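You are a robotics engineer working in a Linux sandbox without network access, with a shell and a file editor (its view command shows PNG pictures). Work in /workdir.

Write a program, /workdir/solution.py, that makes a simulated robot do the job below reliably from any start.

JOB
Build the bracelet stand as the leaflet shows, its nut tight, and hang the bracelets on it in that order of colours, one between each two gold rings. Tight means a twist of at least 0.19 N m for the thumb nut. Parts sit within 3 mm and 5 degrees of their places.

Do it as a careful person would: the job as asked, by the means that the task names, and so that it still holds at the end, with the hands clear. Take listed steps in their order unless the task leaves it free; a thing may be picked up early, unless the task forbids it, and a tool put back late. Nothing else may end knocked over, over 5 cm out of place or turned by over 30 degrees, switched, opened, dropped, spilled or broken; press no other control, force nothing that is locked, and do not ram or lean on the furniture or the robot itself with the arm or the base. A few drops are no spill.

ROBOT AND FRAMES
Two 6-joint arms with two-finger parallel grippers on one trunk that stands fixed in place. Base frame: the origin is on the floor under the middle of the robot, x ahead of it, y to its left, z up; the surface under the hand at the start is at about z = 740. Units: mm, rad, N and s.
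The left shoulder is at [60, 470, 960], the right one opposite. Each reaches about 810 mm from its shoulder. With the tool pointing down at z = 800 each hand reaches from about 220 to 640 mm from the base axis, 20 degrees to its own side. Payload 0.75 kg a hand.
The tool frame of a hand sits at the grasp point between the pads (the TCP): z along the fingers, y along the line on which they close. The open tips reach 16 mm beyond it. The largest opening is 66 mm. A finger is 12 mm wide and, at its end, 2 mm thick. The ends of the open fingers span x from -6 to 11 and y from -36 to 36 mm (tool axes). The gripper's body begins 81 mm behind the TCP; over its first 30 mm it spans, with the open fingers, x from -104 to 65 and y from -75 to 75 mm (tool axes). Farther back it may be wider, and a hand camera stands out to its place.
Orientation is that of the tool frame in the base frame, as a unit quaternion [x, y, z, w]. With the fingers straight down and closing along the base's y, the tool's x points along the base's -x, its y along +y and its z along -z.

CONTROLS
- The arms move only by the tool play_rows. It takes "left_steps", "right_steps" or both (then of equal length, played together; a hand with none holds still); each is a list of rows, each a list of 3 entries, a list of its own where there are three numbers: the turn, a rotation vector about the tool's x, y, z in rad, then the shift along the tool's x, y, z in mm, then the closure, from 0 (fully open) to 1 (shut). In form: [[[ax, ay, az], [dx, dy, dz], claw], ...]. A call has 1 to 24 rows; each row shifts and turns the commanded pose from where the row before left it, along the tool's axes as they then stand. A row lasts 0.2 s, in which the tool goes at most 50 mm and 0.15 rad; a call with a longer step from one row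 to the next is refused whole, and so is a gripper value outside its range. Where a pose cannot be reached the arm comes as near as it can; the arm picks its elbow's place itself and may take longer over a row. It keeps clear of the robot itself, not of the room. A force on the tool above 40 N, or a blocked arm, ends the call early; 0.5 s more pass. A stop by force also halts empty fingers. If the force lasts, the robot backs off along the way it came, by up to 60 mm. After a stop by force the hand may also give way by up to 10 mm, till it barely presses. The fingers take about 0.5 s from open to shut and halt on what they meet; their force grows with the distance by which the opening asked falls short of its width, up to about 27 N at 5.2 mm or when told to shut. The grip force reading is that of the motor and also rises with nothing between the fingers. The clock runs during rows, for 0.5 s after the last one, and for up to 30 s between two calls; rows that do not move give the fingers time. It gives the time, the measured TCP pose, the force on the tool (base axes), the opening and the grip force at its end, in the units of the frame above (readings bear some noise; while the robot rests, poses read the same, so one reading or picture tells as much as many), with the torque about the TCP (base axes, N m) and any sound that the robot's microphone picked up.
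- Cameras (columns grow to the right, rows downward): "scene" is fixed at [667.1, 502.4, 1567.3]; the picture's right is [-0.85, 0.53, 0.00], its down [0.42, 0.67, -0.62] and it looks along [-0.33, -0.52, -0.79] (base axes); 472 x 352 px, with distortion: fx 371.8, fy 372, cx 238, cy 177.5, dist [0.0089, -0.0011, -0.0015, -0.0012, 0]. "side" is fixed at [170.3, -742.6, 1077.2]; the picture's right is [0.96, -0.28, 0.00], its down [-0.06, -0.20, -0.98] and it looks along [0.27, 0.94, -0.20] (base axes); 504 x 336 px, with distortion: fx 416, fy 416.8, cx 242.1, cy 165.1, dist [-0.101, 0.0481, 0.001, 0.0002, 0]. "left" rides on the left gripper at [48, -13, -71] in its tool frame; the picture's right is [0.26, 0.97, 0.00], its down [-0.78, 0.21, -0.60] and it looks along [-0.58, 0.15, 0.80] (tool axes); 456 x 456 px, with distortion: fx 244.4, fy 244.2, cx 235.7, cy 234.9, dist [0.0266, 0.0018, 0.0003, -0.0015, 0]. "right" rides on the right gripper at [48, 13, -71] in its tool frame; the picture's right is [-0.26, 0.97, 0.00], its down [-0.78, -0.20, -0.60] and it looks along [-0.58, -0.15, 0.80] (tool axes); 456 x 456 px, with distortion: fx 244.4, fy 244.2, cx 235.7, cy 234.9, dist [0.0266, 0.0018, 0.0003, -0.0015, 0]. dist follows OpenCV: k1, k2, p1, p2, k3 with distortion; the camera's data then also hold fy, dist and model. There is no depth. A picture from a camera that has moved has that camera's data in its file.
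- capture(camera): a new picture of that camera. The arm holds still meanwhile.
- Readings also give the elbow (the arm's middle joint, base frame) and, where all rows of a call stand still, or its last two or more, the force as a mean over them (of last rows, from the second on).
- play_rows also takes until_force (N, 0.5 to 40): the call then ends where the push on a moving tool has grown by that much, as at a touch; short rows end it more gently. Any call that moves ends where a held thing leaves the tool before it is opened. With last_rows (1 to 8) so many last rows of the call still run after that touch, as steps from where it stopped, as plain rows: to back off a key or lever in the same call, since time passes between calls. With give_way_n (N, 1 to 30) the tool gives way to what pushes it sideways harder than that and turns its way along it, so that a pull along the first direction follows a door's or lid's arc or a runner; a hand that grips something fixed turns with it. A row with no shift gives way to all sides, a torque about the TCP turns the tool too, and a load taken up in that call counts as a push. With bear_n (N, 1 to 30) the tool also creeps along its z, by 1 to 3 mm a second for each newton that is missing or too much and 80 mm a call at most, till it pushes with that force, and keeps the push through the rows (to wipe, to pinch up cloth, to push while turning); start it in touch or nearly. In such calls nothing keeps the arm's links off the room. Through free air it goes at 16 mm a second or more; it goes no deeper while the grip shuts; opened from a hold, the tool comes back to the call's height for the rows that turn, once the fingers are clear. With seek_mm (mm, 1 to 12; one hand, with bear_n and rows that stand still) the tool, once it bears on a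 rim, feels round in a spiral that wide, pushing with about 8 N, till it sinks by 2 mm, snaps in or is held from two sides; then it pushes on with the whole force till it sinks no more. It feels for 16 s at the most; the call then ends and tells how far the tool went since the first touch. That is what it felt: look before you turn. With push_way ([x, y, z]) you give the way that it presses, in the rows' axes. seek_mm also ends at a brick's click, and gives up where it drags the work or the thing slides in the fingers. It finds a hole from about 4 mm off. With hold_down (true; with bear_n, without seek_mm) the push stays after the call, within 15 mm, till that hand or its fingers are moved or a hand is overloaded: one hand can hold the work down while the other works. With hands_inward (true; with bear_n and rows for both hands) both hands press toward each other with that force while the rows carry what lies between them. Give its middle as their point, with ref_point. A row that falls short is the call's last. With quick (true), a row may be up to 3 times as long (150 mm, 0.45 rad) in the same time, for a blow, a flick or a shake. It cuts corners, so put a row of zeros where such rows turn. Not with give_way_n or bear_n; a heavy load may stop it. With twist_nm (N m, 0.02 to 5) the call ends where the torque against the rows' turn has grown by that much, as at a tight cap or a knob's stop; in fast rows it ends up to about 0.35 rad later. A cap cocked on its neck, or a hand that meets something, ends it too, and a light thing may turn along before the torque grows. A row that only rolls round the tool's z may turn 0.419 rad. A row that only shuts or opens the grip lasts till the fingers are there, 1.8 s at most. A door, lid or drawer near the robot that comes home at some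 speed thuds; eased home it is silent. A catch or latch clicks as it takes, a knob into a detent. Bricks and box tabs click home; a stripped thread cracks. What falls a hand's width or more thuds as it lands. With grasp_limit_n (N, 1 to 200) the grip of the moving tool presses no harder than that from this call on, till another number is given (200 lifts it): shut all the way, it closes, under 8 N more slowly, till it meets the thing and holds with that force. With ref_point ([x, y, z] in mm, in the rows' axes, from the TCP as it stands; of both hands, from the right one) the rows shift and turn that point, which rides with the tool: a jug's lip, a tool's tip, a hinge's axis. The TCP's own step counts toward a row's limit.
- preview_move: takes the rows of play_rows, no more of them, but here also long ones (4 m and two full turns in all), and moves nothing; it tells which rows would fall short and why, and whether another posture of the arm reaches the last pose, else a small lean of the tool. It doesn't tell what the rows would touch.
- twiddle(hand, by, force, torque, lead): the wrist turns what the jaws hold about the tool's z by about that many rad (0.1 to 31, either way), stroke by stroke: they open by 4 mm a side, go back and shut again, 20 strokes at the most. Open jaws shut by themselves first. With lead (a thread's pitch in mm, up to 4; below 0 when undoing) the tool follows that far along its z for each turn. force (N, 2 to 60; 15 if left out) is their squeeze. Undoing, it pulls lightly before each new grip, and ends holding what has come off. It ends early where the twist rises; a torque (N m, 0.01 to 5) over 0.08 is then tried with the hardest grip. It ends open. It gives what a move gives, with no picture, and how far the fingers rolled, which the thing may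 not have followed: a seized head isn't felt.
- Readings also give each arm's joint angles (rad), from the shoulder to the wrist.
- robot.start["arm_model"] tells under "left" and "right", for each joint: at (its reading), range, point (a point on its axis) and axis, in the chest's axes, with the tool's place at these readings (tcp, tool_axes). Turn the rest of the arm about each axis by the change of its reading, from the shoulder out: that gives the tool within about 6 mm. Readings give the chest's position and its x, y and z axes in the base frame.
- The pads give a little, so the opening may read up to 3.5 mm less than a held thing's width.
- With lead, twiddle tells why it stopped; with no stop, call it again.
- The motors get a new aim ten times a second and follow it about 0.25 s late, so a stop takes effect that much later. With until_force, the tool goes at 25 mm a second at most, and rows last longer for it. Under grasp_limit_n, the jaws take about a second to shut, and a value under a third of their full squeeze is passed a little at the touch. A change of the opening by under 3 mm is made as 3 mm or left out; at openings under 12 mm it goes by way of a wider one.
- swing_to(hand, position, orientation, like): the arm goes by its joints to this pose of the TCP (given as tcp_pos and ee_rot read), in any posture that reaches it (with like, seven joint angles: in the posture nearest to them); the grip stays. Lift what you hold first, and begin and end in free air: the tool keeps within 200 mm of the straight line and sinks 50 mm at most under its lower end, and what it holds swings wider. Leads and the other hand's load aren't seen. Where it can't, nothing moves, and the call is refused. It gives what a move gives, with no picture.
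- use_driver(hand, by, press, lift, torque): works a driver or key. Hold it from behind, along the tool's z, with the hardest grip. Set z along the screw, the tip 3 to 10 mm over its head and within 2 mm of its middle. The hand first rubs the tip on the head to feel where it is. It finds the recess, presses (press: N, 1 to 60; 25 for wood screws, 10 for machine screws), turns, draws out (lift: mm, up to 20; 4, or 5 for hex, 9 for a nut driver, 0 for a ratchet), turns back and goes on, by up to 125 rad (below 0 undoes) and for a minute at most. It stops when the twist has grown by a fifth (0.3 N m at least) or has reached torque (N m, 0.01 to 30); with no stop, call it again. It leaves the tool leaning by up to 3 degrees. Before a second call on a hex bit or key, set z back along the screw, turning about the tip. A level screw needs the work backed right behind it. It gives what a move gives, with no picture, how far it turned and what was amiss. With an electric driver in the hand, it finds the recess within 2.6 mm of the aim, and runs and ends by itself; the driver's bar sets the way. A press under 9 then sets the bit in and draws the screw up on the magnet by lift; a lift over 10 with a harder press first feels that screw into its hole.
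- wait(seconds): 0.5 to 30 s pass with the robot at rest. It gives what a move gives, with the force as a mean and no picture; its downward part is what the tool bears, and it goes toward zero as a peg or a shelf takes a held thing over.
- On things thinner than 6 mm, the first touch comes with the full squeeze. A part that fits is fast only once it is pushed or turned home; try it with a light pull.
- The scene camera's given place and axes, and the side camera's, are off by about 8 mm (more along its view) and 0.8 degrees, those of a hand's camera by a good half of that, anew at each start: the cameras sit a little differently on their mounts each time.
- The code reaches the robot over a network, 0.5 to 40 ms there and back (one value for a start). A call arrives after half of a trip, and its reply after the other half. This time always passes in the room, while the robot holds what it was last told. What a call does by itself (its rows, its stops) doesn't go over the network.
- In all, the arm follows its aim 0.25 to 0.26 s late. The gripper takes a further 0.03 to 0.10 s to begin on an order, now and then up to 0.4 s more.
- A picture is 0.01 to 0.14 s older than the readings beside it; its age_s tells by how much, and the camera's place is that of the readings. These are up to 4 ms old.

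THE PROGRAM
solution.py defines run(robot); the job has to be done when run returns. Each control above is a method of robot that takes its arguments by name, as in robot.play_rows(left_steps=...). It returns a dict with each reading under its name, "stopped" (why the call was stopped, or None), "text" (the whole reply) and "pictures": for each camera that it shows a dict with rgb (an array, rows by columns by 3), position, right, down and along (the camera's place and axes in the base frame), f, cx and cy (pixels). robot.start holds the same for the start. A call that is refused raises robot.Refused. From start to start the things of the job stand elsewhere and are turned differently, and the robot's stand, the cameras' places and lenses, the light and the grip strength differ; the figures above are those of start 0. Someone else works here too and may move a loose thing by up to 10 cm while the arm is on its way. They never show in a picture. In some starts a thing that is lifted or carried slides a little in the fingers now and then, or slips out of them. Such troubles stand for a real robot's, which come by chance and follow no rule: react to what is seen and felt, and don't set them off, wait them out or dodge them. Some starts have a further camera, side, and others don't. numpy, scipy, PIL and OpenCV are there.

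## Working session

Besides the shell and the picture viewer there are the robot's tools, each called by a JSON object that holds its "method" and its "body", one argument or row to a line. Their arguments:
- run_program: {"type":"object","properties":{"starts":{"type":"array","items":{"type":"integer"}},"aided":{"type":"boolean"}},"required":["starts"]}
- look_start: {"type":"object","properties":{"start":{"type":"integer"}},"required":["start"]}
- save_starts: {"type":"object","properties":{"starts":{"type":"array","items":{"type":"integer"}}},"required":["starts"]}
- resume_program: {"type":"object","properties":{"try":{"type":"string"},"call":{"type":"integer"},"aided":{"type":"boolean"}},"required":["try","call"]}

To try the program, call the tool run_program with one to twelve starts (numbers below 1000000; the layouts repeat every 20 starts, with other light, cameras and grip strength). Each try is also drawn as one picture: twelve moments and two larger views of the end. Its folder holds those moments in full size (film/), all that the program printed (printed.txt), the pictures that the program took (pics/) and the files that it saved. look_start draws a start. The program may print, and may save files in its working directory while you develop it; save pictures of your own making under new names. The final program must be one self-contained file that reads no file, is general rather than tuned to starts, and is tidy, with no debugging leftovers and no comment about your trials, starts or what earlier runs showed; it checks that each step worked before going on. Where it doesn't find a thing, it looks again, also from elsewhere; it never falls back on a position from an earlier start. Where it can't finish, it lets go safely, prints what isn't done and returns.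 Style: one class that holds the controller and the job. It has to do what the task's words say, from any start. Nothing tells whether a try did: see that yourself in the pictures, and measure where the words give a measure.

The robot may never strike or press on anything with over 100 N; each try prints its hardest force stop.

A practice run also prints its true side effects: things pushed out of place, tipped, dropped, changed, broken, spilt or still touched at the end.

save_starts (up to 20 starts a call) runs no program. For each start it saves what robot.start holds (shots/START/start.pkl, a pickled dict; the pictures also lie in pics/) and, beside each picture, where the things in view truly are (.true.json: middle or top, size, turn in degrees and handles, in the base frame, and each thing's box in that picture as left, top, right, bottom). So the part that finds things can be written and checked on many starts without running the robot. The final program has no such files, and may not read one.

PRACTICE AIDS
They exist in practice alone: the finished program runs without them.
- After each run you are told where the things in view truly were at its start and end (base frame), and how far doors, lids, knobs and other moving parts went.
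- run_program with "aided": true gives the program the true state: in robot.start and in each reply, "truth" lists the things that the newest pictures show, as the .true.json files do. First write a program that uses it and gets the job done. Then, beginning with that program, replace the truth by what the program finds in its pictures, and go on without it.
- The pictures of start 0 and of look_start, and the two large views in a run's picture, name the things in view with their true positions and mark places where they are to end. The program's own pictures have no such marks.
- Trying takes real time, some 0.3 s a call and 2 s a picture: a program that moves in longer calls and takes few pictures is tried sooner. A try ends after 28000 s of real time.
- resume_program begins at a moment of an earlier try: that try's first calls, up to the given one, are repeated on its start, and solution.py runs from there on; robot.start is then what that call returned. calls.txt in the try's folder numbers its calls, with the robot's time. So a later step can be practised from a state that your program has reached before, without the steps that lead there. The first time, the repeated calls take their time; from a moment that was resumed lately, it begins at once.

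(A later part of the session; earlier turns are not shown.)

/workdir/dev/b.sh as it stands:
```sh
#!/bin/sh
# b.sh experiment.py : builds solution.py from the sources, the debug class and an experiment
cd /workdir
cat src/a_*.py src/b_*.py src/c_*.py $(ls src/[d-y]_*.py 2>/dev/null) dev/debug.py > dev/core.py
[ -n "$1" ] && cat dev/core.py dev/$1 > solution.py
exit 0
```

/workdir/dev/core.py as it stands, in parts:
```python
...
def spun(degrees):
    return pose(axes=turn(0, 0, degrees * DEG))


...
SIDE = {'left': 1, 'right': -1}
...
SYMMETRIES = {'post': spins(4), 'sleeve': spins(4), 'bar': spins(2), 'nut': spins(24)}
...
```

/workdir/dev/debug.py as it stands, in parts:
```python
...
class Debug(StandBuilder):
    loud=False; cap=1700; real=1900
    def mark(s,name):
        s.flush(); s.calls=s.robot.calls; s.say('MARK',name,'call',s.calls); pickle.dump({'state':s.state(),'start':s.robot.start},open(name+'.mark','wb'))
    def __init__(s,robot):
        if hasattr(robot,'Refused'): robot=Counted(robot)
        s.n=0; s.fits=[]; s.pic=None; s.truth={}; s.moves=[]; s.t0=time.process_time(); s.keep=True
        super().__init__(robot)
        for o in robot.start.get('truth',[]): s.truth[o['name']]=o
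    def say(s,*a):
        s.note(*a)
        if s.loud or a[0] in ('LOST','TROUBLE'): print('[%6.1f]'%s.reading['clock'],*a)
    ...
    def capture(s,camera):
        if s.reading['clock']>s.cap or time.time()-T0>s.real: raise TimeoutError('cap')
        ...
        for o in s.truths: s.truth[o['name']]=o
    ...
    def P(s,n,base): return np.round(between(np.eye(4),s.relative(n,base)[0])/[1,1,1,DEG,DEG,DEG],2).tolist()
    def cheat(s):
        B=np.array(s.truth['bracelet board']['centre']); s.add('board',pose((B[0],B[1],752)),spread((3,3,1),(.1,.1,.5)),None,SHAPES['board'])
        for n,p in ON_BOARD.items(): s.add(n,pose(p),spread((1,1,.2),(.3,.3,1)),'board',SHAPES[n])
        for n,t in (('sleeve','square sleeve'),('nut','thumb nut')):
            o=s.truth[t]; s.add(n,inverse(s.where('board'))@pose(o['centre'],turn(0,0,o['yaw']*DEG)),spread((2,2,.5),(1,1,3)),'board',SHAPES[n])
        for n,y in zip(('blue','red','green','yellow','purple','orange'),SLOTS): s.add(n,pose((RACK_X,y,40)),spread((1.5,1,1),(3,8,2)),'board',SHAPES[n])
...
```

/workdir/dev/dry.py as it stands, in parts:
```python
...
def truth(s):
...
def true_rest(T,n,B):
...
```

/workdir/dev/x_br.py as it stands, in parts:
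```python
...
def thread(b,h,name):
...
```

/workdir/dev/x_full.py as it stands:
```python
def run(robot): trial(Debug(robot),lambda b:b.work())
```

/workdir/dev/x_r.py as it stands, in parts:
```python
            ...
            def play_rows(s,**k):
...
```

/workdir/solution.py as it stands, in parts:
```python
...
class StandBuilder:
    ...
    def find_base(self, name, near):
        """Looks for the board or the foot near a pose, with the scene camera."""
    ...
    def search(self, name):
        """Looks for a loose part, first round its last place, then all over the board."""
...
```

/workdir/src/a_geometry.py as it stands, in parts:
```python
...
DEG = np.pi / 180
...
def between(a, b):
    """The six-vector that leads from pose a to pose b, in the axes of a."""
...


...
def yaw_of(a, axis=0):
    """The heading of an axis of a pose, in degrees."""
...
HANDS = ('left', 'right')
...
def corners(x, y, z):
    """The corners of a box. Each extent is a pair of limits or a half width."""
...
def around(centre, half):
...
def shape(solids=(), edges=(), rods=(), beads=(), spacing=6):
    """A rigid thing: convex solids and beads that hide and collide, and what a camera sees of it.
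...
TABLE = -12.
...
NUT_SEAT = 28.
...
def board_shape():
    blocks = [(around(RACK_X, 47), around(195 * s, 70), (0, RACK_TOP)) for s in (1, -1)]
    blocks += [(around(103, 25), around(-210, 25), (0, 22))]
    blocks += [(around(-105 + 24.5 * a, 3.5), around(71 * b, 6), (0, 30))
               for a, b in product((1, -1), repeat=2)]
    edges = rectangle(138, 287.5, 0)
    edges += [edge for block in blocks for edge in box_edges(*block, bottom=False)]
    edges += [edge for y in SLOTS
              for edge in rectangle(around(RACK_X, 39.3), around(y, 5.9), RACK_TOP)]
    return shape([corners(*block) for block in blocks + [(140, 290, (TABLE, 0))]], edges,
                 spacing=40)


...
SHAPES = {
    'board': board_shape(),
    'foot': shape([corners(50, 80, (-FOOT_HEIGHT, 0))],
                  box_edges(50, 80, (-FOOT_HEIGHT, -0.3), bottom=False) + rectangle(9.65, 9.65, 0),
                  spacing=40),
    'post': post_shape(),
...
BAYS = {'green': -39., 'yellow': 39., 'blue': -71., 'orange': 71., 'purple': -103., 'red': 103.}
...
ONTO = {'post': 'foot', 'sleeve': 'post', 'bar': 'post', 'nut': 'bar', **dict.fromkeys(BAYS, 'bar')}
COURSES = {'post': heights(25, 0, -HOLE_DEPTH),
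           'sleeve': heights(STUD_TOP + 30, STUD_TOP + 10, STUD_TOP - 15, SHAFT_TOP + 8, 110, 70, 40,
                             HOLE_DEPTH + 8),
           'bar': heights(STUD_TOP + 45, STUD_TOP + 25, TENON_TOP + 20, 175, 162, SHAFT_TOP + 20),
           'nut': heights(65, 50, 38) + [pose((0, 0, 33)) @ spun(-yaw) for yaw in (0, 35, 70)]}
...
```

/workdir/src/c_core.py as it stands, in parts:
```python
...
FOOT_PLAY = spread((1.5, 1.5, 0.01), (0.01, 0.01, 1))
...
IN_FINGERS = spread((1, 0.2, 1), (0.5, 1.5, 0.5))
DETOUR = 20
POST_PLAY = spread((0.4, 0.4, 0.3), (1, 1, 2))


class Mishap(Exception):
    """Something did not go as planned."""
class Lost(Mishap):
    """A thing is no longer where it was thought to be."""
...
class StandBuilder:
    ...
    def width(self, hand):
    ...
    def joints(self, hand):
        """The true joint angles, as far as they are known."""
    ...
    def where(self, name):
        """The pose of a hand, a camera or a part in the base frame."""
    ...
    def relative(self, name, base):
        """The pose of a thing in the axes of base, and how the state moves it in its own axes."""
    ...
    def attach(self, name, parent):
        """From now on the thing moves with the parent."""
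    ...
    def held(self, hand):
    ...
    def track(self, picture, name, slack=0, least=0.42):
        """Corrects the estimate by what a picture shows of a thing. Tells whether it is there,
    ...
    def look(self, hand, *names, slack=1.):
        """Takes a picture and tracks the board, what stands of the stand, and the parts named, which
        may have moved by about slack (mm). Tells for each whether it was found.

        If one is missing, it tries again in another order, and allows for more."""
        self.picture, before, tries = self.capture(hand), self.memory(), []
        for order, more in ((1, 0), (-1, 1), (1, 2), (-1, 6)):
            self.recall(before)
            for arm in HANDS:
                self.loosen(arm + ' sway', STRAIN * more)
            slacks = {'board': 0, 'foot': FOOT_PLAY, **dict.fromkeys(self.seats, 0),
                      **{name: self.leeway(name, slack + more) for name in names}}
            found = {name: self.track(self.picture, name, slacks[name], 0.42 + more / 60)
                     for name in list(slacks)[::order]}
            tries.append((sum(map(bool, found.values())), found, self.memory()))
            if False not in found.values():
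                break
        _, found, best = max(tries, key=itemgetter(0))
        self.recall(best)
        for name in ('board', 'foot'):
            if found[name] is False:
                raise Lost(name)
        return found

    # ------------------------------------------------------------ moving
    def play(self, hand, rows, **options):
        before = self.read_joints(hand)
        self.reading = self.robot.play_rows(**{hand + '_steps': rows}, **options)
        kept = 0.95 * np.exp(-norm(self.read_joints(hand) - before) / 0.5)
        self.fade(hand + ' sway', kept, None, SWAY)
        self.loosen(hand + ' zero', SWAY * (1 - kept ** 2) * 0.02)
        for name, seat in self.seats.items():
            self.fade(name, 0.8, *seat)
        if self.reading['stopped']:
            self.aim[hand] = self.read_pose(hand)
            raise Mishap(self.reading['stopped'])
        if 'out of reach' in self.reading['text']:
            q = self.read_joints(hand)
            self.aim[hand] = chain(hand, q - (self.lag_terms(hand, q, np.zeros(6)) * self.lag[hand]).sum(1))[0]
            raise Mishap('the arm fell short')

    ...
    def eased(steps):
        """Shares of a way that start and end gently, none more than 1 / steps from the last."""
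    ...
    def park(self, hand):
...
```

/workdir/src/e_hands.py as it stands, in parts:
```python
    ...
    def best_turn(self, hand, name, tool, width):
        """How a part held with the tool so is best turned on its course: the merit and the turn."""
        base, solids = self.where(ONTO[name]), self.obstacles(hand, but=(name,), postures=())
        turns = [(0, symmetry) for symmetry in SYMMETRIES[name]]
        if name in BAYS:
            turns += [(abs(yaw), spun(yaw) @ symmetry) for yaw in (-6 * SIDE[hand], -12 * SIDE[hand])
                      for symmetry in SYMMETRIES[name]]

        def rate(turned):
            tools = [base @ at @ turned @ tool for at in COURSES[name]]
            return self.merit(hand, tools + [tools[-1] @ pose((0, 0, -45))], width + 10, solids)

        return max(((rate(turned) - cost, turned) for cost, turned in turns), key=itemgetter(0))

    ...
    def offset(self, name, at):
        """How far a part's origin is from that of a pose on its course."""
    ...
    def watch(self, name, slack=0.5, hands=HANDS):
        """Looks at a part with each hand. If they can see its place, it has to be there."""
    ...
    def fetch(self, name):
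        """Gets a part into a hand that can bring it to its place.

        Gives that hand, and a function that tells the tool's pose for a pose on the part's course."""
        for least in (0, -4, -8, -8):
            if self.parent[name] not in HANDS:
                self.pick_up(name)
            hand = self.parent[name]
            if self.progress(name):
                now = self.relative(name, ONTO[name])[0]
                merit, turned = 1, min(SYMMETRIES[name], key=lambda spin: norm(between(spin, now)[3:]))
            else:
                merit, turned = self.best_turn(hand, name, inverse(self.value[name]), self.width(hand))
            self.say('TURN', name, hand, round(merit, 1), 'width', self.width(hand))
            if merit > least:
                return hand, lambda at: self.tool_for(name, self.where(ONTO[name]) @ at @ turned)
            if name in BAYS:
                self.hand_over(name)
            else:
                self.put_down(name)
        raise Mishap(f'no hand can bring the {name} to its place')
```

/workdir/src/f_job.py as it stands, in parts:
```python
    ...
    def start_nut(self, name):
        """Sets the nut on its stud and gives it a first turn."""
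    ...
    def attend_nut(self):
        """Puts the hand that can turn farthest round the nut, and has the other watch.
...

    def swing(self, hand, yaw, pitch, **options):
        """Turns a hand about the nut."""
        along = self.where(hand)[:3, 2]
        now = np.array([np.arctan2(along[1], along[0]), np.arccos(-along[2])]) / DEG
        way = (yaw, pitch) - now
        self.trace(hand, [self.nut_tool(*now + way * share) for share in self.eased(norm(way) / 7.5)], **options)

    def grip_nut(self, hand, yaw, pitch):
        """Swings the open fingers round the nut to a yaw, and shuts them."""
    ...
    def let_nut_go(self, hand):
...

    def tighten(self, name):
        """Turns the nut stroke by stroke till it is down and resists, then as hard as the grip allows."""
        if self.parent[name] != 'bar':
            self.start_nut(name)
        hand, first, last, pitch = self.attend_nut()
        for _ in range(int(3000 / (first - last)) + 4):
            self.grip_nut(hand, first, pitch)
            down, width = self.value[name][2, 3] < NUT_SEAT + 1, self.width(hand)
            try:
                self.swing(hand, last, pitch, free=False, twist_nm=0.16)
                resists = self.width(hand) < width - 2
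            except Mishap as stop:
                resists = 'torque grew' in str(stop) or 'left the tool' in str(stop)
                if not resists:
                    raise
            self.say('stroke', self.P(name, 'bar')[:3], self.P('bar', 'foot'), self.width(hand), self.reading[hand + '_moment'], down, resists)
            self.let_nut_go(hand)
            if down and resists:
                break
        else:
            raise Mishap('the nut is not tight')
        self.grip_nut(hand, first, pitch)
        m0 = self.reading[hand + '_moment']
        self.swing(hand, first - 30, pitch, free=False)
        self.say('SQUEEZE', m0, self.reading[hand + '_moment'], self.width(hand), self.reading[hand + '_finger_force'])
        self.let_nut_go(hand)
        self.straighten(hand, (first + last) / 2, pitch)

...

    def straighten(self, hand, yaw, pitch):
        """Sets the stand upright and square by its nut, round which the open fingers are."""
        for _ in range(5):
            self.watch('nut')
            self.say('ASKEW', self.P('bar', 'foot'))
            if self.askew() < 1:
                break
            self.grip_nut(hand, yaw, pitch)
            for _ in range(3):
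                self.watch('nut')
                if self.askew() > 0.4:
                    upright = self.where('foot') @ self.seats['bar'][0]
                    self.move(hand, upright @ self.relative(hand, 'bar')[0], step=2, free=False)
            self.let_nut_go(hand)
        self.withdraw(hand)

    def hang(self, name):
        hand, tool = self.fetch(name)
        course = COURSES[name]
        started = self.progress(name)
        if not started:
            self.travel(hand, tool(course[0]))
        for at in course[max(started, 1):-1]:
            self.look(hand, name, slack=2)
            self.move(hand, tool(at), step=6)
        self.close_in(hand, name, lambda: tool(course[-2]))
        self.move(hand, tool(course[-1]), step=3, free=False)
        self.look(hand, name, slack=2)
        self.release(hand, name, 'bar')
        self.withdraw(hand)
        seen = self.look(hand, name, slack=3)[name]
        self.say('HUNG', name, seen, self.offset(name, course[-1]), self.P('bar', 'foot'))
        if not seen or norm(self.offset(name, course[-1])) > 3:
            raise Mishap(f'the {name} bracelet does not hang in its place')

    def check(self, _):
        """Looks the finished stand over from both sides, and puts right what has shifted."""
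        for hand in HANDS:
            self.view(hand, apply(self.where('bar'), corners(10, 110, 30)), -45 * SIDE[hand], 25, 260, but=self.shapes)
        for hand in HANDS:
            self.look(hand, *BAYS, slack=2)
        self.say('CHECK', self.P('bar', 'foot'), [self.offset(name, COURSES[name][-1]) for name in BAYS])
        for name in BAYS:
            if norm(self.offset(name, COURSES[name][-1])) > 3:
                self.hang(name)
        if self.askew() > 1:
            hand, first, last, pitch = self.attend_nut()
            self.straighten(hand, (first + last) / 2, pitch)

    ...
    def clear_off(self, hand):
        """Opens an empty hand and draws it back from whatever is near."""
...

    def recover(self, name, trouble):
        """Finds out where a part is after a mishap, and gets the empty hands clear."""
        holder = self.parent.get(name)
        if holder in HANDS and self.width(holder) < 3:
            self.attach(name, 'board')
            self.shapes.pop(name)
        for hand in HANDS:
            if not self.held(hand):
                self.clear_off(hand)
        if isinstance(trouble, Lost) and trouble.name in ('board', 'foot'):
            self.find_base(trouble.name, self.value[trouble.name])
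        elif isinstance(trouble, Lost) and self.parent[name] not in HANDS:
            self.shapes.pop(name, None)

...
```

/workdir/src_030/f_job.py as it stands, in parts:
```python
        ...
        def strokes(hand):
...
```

```bash
cd /workdir; cp -r src src_035; python - <<'E'
import re
def sub(f,a,b):
    s=open(f).read(); assert s.count(a)==1,(f,a,s.count(a)); open(f,'w').write(s.replace(a,b))
# board supports
sub('src/a_geometry.py',"""    return shape([corners(*block) for block in blocks + [(140, 290, (TABLE, 0))]], edges,
                 spacing=40)""","""    blocks += [(around(-105, 20), around(y, 8), (0, 7)) for y in (-71, 0, 71)]
    return shape([corners(*block) for block in blocks + [(140, 290, (TABLE, 0))]], edges,
                 spacing=40)""")
# look
sub('src/c_core.py',"slacks = {'board': 0, 'foot': FOOT_PLAY, **dict.fromkeys(self.seats, 0),","slacks = {'board': 0, 'foot': FOOT_PLAY * (1 + more), **dict.fromkeys(self.seats, 0),")
sub('src/c_core.py',"""            if found[name] is False:
                raise Lost(name)
        return found
""","""            if found[name] is False and self.track(self.capture('scene'), name) is False:
                raise Lost(name)
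        return found
""")
sub('src/c_core.py',"""        self.reading = self.robot.play_rows(**{hand + '_steps': rows}, **options)
""","""        try:
            self.reading = self.robot.play_rows(**{hand + '_steps': rows}, **options)
        except self.robot.Refused as refusal:
            raise Mishap(str(refusal)) from refusal
""")
sub('src/c_core.py',"DETOUR = 20\n","DETOUR = 20\nFIRM, TIGHT = 0.1, 0.27\n")
f='src/f_job.py'
sub(f,'''    def swing(self, hand, yaw, pitch, **options):
        """Turns a hand about the nut."""''','''    def swing(self, hand, yaw, pitch, step=7.5, **options):
        """Turns a hand about the nut, by up to step degrees to a row."""''')
sub(f,"self.eased(norm(way) / 7.5)","self.eased(norm(way) / step)")
s=open(f).read()
a=s.index("    def tighten(self, name):"); b=s.index("    def straighten(")
s=s[:a]+'''    def stroke(self, hand, first, last, pitch, step, limit):
        """Grips the nut, turns it up to a limit of torque, and lets go. Gives the twist that it took,
        which shows in how the arm relaxes."""
        self.grip_nut(hand, first, pitch)
        try:
            self.swing(hand, last, pitch, step, free=False, twist_nm=limit)
        except Mishap as stop:
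            if 'torque grew' not in str(stop) and 'left the tool' not in str(stop):
                raise
            self.let_nut_go(hand)
            return limit
        moment = self.reading[hand + '_moment'][2]
        self.let_nut_go(hand)
        return moment - self.reading[hand + '_moment'][2]

    def tighten(self, name):
        """Runs the nut down in long strokes. Once it resists, short and slow ones draw it as tight
        as the fingers can, or till the foot begins to turn along."""
        if self.parent[name] != 'bar':
            self.start_nut(name)
        hand, first, last, pitch = self.attend_nut()
        middle, foot, twist, pulls = (first + last) / 2, self.value['foot'], 0, 0
        for _ in range(3000 // (first - last) + 16):
            if twist > FIRM and self.value[name][2, 3] < NUT_SEAT + 1:
                twist = self.stroke(hand, middle + 11, middle - 11, pitch, 2, TIGHT)
                pulls += twist > FIRM
                self.watch(name)
            else:
                twist = self.stroke(hand, first, last, pitch, 7.5, 0.16)
                foot = foot if pulls else self.value['foot']
            self.say('stroke', round(twist, 2), pulls, self.P(name, 'bar')[2], self.P('bar', 'foot')[5], round(between(foot, self.value['foot'])[5] / DEG, 1), self.T())
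            if pulls == 5 or pulls and between(foot, self.value['foot'])[5] < -2 * DEG:
                return self.straighten(hand, middle, pitch)
        raise Mishap('the nut is not tight')

    def askew(self):
        """How far the stand leans or is twisted within the play of its joints. 1 is too much."""
        error = between(self.seats['bar'][0], self.value['bar'])
        return max(norm(error[:2]) / 1.6, abs(error[5]) / DEG / 2)

'''+s[b:]
s=s.replace('''        for _ in range(5):
            self.watch('nut')
            self.say('ASKEW\'''','''        for _ in range(3):
            self.watch('nut')
            self.say('ASKEW\'''')
s=s.replace('''    def hang(self, name):
''','''    def misplaced(self, name):
        """How far a bracelet is off the middle of its bay, or off square. 1 is too much."""
        skew = np.arccos(min(abs(self.relative(name, 'bar')[0][1, 1]), 1)) / DEG
        return max(norm(self.offset(name, COURSES[name][-1])) / 2.7, skew / 4.3)

    def hang(self, name):
''')
s=s.replace('''self.say('HUNG', name, seen, self.offset(name, course[-1]), self.P('bar', 'foot'))
        if not seen or norm(self.offset(name, course[-1])) > 3:''','''self.say('HUNG', name, seen, self.offset(name, course[-1]), self.skew(name), self.P('bar', 'foot')[5], self.T(name))
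        if not seen or self.misplaced(name) > 1:''')
s=s.replace('''[self.offset(name, COURSES[name][-1]) for name in BAYS])
        for name in BAYS:
            if norm(self.offset(name, COURSES[name][-1])) > 3:''','''[(self.offset(name, COURSES[name][-1]).round(1).tolist(), self.skew(name)) for name in BAYS])
        for name in BAYS:
            if self.misplaced(name) > 1.1:''')
a=s.index("    def recover(")
s=s[:a]+'''    def recover(self, trouble):
        """Gets the empty hands clear after a mishap, and looks for what has gone missing."""
        for hand in HANDS:
            for name in self.held(hand):
                if self.width(hand) < 3:
                    self.attach(name, 'board')
                    self.shapes.pop(name)
            if not self.held(hand):
                self.clear_off(hand)
        if isinstance(trouble, Lost) and trouble.name in ('board', 'foot'):
            self.find_base(trouble.name, self.value[trouble.name])
        elif isinstance(trouble, Lost) and self.parent[trouble.name] not in HANDS:
            self.shapes.pop(trouble.name, None)
        for name in ONTO:
            if name not in self.shapes:
                self.search(name)

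    def persist(self, step, name):
        """Tries a step till it has worked, with a new look at things after each mishap."""
        trouble = None
        for attempt in range(8):
            try:
                self.recover(trouble) if attempt or len(self.shapes) < len(SHAPES) else None
                return step(name)
            except Mishap as mishap:
                trouble = mishap
                self.say('TROUBLE', name, trouble, [f.name + ':' + str(f.lineno) for f in traceback.extract_tb(trouble.__traceback__)][1:])
                self.mark(f'trouble_{name}{attempt}')
        raise trouble

    def steps(self):
        steps = [(self.mount, 'post'), (self.mount, 'sleeve'), (self.mount, 'bar'), (self.start_nut, 'nut'),
                 (self.tighten, 'nut'), *[(self.hang, name) for name in BAYS], (self.check, 'foot')]
        for step, name in steps[len(self.done):]:
            self.persist(step, name)
            self.done.append(name)
            self.mark(name + str(len(self.done)))
        for hand in HANDS:
            self.park(hand)
'''
open(f,'w').write(s)
sub('src/e_hands.py',"self.say('TURN', name, hand, round(merit, 1), 'width', self.width(hand))","self.say('TURN', name, hand, round(merit, 1), 'width', self.width(hand), 'yaw', round((yaw_of(turned, 1) + 45) % 90 - 45))")
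sub('dev/debug.py',"    def cheat(s):","""    def skew(s,n):
        a=s.relative(n,'bar')[0][:3,1]; a=a*np.sign(a[1]); return [round(float(-a[0]/DEG),1),round(float(a[2]/DEG),1)]
    def T(s,n=None):
        T=s.reading.get('truth') or getattr(s,'truths',[])
        if not T: return ''
        if n:
            o=min((o for o in T if o['name']=='bead bracelet'),key=lambda o:norm(o['centre']-s.where(n)[:3,3]),default={}); return 'true',o.get('centre'),o.get('yaw'),o.get('tilt'),s.truth.get('velvet bar',{}).get('yaw')
        return 'true',[s.truth.get(n,{}).get('yaw') for n in('thumb nut','velvet bar','square post','marble foot')]
    def cheat(s):""")
sub('dev/debug.py',"cap=1700; real=1900","cap=2000; real=2400")
E
sh dev/b.sh x_full.py; python -c "import ast;ast.parse(open('solution.py').read())"; cat dev/dry.py | head -70
```

```text
import sys,json,glob
exec(open('/workdir/dev/core.py').read())
def truth(s):
    T={}
    for f in glob.glob(f'/workdir/shots/{s}/**/*.true.json',recursive=True):
        d=json.load(open(f)); d=d if isinstance(d,list) else d.get('things',d)
        for o in d: T[o['name']]=o
    return T
def true_rest(T,n,B):
    o=T[n]; p=np.array(o['centre'])-B; tilt=o.get('tilt',0)*DEG
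    bey=board_edge(*p[:2]); out=np.array([np.sign(p[0]),0,0] if bey==abs(p[0])-140 else [0,np.sign(p[1]),0])
    return pose(p,turn(*np.cross(UP,out)*tilt))@spun(o['yaw'])
class Dry(Debug):
    def __init__(s,start):
        st=pickle.load(open(f'/workdir/shots/{start}/start.pkl','rb')); s.out=[]
        super().__init__(SimpleNamespace(start=st)); s.reading=dict(st); s.T=truth(start); s.rows=0; s.want={}
        B=np.array(s.T['bracelet board']['centre']); B[2]=752
        s.add('board',pose(B),spread(1,1),None,SHAPES['board']); s.site=s.where('board')
        for n,p in ON_BOARD.items(): s.add(n,pose(p),spread(1,1),'board',SHAPES[n])
        for n,t in (('sleeve','square sleeve'),('nut','thumb nut')): s.add(n,true_rest(s.T,t,B),spread(1,1),'board',SHAPES[n])
        for n,y in zip(('blue','red','green','yellow','purple','orange'),SLOTS): s.add(n,pose((RACK_X,y,40)),RACKED,'board',SHAPES[n])
    def mark(s,n): pass
    def say(s,*a):
        if a[0] in SHOW: print('    ',*a)
    def look(s,hand,*names,slack=1): s.picture=None; return {n:True for n in names}
    def spot(s,p,n): return True
    def take(s,hand,name,way): s.want[hand]=way.width; super().take(hand,name,way)
    def set_opening(s,hand,o,**k): s.opening[hand]=o; s.reading[hand+'_gripper_width']=o or s.want.get(hand,26)-1
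    def grip_nut(s,hand,*a):
        s.value['nut'][2,3]=28; s.want[hand]=26; super().grip_nut(hand,*a)
    def follow(s,hand,path,free=True,**o):
        s.rows+=len(path); q=path[-1]*JOINT_SIGNS[hand]; s.reading[hand+'_joint angles']=np.insert(q,2,0)
        if 'twist_nm' in o: raise Mishap('torque grew')
    def recover(s,name,t): raise t
    def insert(s,hand,name,tool,mouth): s.move(hand,tool(raised(mouth,4)),tool(raised(mouth,-5)))
SHOW=('TROUBLE','NO OBSERVER','PUT','PICK','TURN','OVER','STROKE')
if __name__=='__main__':
  for st in map(int,sys.argv[1:]):
    b=Dry(st); t=time.process_time(); print('start',st,b.site[:3,3])
    try:
        for h in HANDS: b.park(h)
        b.steps() if not os.environ.get("SL") else (b.mount("post"),b.mount("sleeve"))
    except Mishap as e: print('  FAILED',e)
    print('  rows',b.rows,'cpu %.0f'%(time.process_time()-t))
```

```bash
cd /workdir; python - <<'E'
def sub(f,a,b):
    s=open(f).read(); assert s.count(a)==1,(f,a,s.count(a)); open(f,'w').write(s.replace(a,b))
f='src/f_job.py'
sub(f,'''    def hang(self, name):
        hand, tool''','''    def thread(self, name):
        """Leads a bracelet along the bar to its bay, and lets it down there."""
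        hand, tool''')
sub(f,'''        if not seen or self.misplaced(name) > 1:
            raise Mishap(f'the {name} bracelet does not hang in its place')
''','''        if not seen or norm(self.offset(name, course[-1])) > 8:
            raise Mishap(f'the {name} bracelet does not hang in its bay')

    def hang(self, name):
        for _ in range(3):
            self.thread(name)
            if self.misplaced(name) < 1:
                return
''')
sub(f,"""            if self.misplaced(name) > 1.1:
                self.hang(name)""","""            if self.misplaced(name) > 1.1:
                self.thread(name)""")
sub(f,"""        for name in ONTO:
            if name not in self.shapes:
                self.search(name)

""","""
""")
sub(f,"""                self.recover(trouble) if attempt or len(self.shapes) < len(SHAPES) else None
""","""                if trouble:
                    self.recover(trouble)
                for part in self.done + [name]:
                    if part not in self.shapes:
                        self.search(part)
""")
sub(f,'"""Gets the empty hands clear after a mishap, and looks for what has gone missing."""','"""Gets the empty hands clear after a mishap, and forgets the place of what has gone missing."""')
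sub('dev/dry.py',"def recover(s,name,t): raise t","def recover(s,t): raise t\n    def T(s,n=None): return ''")
s=open('dev/dry.py').read().replace('s.T=truth','s.TT=truth').replace("s.T['","s.TT['").replace('true_rest(s.T,','true_rest(s.TT,'); open('dev/dry.py','w').write(s)
E
sh dev/b.sh x_full.py; cd v; time python ../dev/dry.py 7 18 2>&1 | cut -c1-130
```

```text
start 7 [485.  85. 752.]
     PICK post right 6.9 [ 5.6  5.6 -6.2] [103.0, -210.0, 2.0, 0.0, 0.0, 0.0]
     TURN post right 10.7 width 24 yaw 0
     PICK sleeve left 4.2 [ 4.2  0.  -9.1] [149.0, 226.0, 4.0, -27.41, 27.41, -86.94]
     TURN sleeve left 4.6 width 31 yaw 0
     PICK bar left 9.5 [ 5.3  0.  -8.5] [-105.0, 0.0, 28.0, 0.0, 0.0, 0.0]
     TURN bar left 13.9 width 39 yaw 0
     PICK nut left 9.3 [ 0.8 -7.4 -6.7] [93.0, 245.0, 8.0, 0.0, 0.0, 36.0]
     TURN nut left 15.3 width 25 yaw 0
     STROKE left 30 -85 50
     PICK green left 3.7 [ 8.1  0.  -5.9] [-8.0, 245.0, 40.0, 0.0, 0.0, 0.0]
     TURN green left 2.6 width 8.6 yaw -6
     PICK green left 2.9 [ 9.5 -1.  -3.1] [60.0, -39.0, 153.5, -157.78, 8.27, 80.39]
     TURN green left 1 width 8.6 yaw 0
     PICK yellow left 11.2 [ 8.1  0.  -5.9] [-8.0, -145.0, 40.0, 0.0, 0.0, 0.0]
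     TURN yellow left 11.4 width 8.6 yaw 0
     PICK blue left 2.9 [ 9.5  0.  -3.1] [-8.0, 145.0, 40.0, 0.0, 0.0, 0.0]
     TURN blue left 2.6 width 8.6 yaw -6
     PICK blue right 6.0 [ 9.5 -1.  -3.1] [60.0, -71.0, 153.5, -169.22, 8.87, 54.98]
     TURN blue right 1 width 8.6 yaw 0
     PICK orange right -4.9 [ 8.1 -0.  -5.9] [-8.0, -245.0, 40.0, 0.0, 0.0, 0.0]
     TURN orange right -inf width 8.6 yaw 0
     OVER orange 11.8 [-0.  -9.1  4.2]
     TURN orange left 11.4 width 8.6 yaw 0
     PICK purple right 13.2 [ 9.5  0.  -3.1] [-8.0, -195.0, 40.0, 0.0, 0.0, 0.0]
     TURN purple right 12.0 width 8.6 yaw 0
     PICK red left 12.8 [ 8.1  0.  -5.9] [-8.0, 195.0, 40.0, 0.0, 0.0, 0.0]
     TURN red left 11.4 width 8.6 yaw 0
  rows 2137 cpu 42
start 18 [435.  85. 752.]
     PICK post right 10.9 [ 0.   8.8 -4.7] [103.0, -210.0, 2.0, 0.0, 0.0, 0.0]
     TURN post right 12.5 width 17 yaw 0
     PICK sleeve left 7.6 [-2.  -7.6 -6.2] [98.0, 171.0, 8.0, -0.0, -0.0, -105.0]
     TURN sleeve left 7.3 width 31 yaw 0
     PICK bar left 9.5 [ 5.3  0.  -8.5] [-105.0, 0.0, 28.0, 0.0, 0.0, 0.0]
     TURN bar left 13.9 width 39 yaw 0
     PICK nut left 9.3 [ 0.  -7.4 -6.7] [100.0, 225.0, 8.0, 0.0, 0.0, 90.0]
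     TURN nut left 15.3 width 25 yaw -45
     STROKE left 40 -75 50
     PICK green left 8.3 [ 8.1  0.  -5.9] [-8.0, 245.0, 40.0, 0.0, 0.0, 0.0]
     TURN green left 7.7 width 8.6 yaw 0
     PICK yellow left 12.9 [ 8.1  0.  -5.9] [-8.0, -145.0, 40.0, 0.0, 0.0, 0.0]
     TURN yellow left 11.4 width 8.6 yaw 0
     PICK blue left 9.2 [ 8.1  0.  -5.9] [-8.0, 145.0, 40.0, 0.0, 0.0, 0.0]
     TURN blue left 7.7 width 8.6 yaw 0
     PICK orange right -5.5 [ 8.1  0.  -5.9] [-8.0, -245.0, 40.0, 0.0, 0.0, 0.0]
     TURN orange right -inf width 8.6 yaw 0
     OVER orange 12.7 [ 0.  -9.8 -1.9]
     TURN orange left 11.4 width 8.6 yaw 0
     PICK purple right 13.4 [ 8.1  0.  -5.9] [-8.0, -195.0, 40.0, 0.0, 0.0, 0.0]
     TURN purple right 12.0 width 8.6 yaw 0
     PICK red left 12.8 [ 8.1  0.  -5.9] [-8.0, 195.0, 40.0, 0.0, 0.0, 0.0]
     TURN red left 11.4 width 8.6 yaw 0
  rows 2029 cpu 47
real	1m26.695s
user	1m29.574s
sys	0m0.194s
```

```bash
cd /workdir; python - <<'E'
def sub(f,a,b):
    s=open(f).read(); assert s.count(a)==1,(f,a,s.count(a)); open(f,'w').write(s.replace(a,b))
sub('src/e_hands.py',"""        turns = [(0, symmetry) for symmetry in SYMMETRIES[name]]
        if name in BAYS:
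            turns += [(abs(yaw), spun(yaw) @ symmetry) for yaw in (-6 * SIDE[hand], -12 * SIDE[hand])
                      for symmetry in SYMMETRIES[name]]
""","")
sub('src/e_hands.py',"return max(((rate(turned) - cost, turned) for cost, turned in turns), key=itemgetter(0))","return max(((rate(turned), turned) for turned in SYMMETRIES[name]), key=itemgetter(0))")
E
sh dev/b.sh x_full.py; cd v; (python ../dev/dry.py 7 1 > d1.txt 2>&1 & python ../dev/dry.py 9 16 > d2.txt 2>&1; wait); cat d1.txt d2.txt | grep -e start -e FAIL -e green -e yellow -e blue -e orange -e purple -e red -e OBS| awk '{printf "%s %s %s %s | ", $1,$2,$3,$4; if ($1=="start") print ""} END{print ""}' | sed 's/start/\nstart/g'; grep -h 'TURN' ../runs/035_start5/log.txt | tail -7
```

```text
start 7 [485. 85. | 
PICK green left -5.0 | TURN green left -inf | OVER green 11.8 [0. | TURN green right 11.4 | PICK yellow left 11.2 | TURN yellow left 11.4 | PICK blue left -4.9 | TURN blue left -inf | OVER blue 13.2 [0. | TURN blue right 12.0 | PICK orange right -4.9 | TURN orange right -inf | OVER orange 11.8 [-0. | TURN orange left 11.4 | PICK purple right 13.2 | TURN purple right 12.0 | PICK red left 12.8 | TURN red left 11.4 | 
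start 1 [535. 35. | 
PICK green left -5.0 | TURN green left -inf | OVER green 11.8 [0. | TURN green right 11.4 | PICK yellow right -4.9 | TURN yellow right -inf | OVER yellow 13.0 [-0. | TURN yellow left 11.8 | PICK blue left -4.9 | TURN blue left -inf | OVER blue 13.1 [-0. | TURN blue right 11.9 | PICK orange right -4.9 | TURN orange right -inf | OVER orange 13.0 [-0. | TURN orange left 11.8 | PICK purple right 13.1 | TURN purple right 11.9 | PICK red left 13.3 | TURN red left 11.8 | 
start 9 [485. 35. | 
PICK green left -4.9 | TURN green left -inf | OVER green 13.1 [0. | TURN green right 11.9 | PICK yellow right -4.9 | TURN yellow right -inf | OVER yellow 11.8 [-0. | TURN yellow left 11.8 | PICK blue left -4.9 | TURN blue left -inf | OVER blue 13.1 [0. | TURN blue right 11.9 | PICK orange right -4.9 | TURN orange right -inf | OVER orange 11.8 [-0. | TURN orange left 11.8 | PICK purple right 13.1 | TURN purple right 11.9 | PICK red left 13.2 | TURN red left 11.8 | 
start 16 [535. 35. | 
PICK green left -5.0 | TURN green left -inf | OVER green 11.8 [0. | TURN green right 11.4 | PICK yellow right -4.9 | TURN yellow right -inf | OVER yellow 13.0 [-0. | TURN yellow left 11.8 | PICK blue left -4.9 | TURN blue left -inf | OVER blue 13.1 [-0. | TURN blue right 11.9 | PICK orange right -4.9 | TURN orange right -inf | OVER orange 13.0 [-0. | TURN orange left 11.8 | PICK purple right 13.1 | TURN purple right 11.9 | PICK red left 13.3 | TURN red left 11.8 | 
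[ 894.6] TURN yellow left 11.8 width 8.1
[ 949.3] TURN blue left -inf width 8.1
[ 981.1] TURN blue right 11.9 width 8.1
[1033.0] TURN orange right -inf width 8.1
[1068.7] TURN orange left 11.8 width 8.1
[1132.1] TURN purple right 12.0 width 8.1
[1179.0] TURN red left 9.6 width 8.1
```

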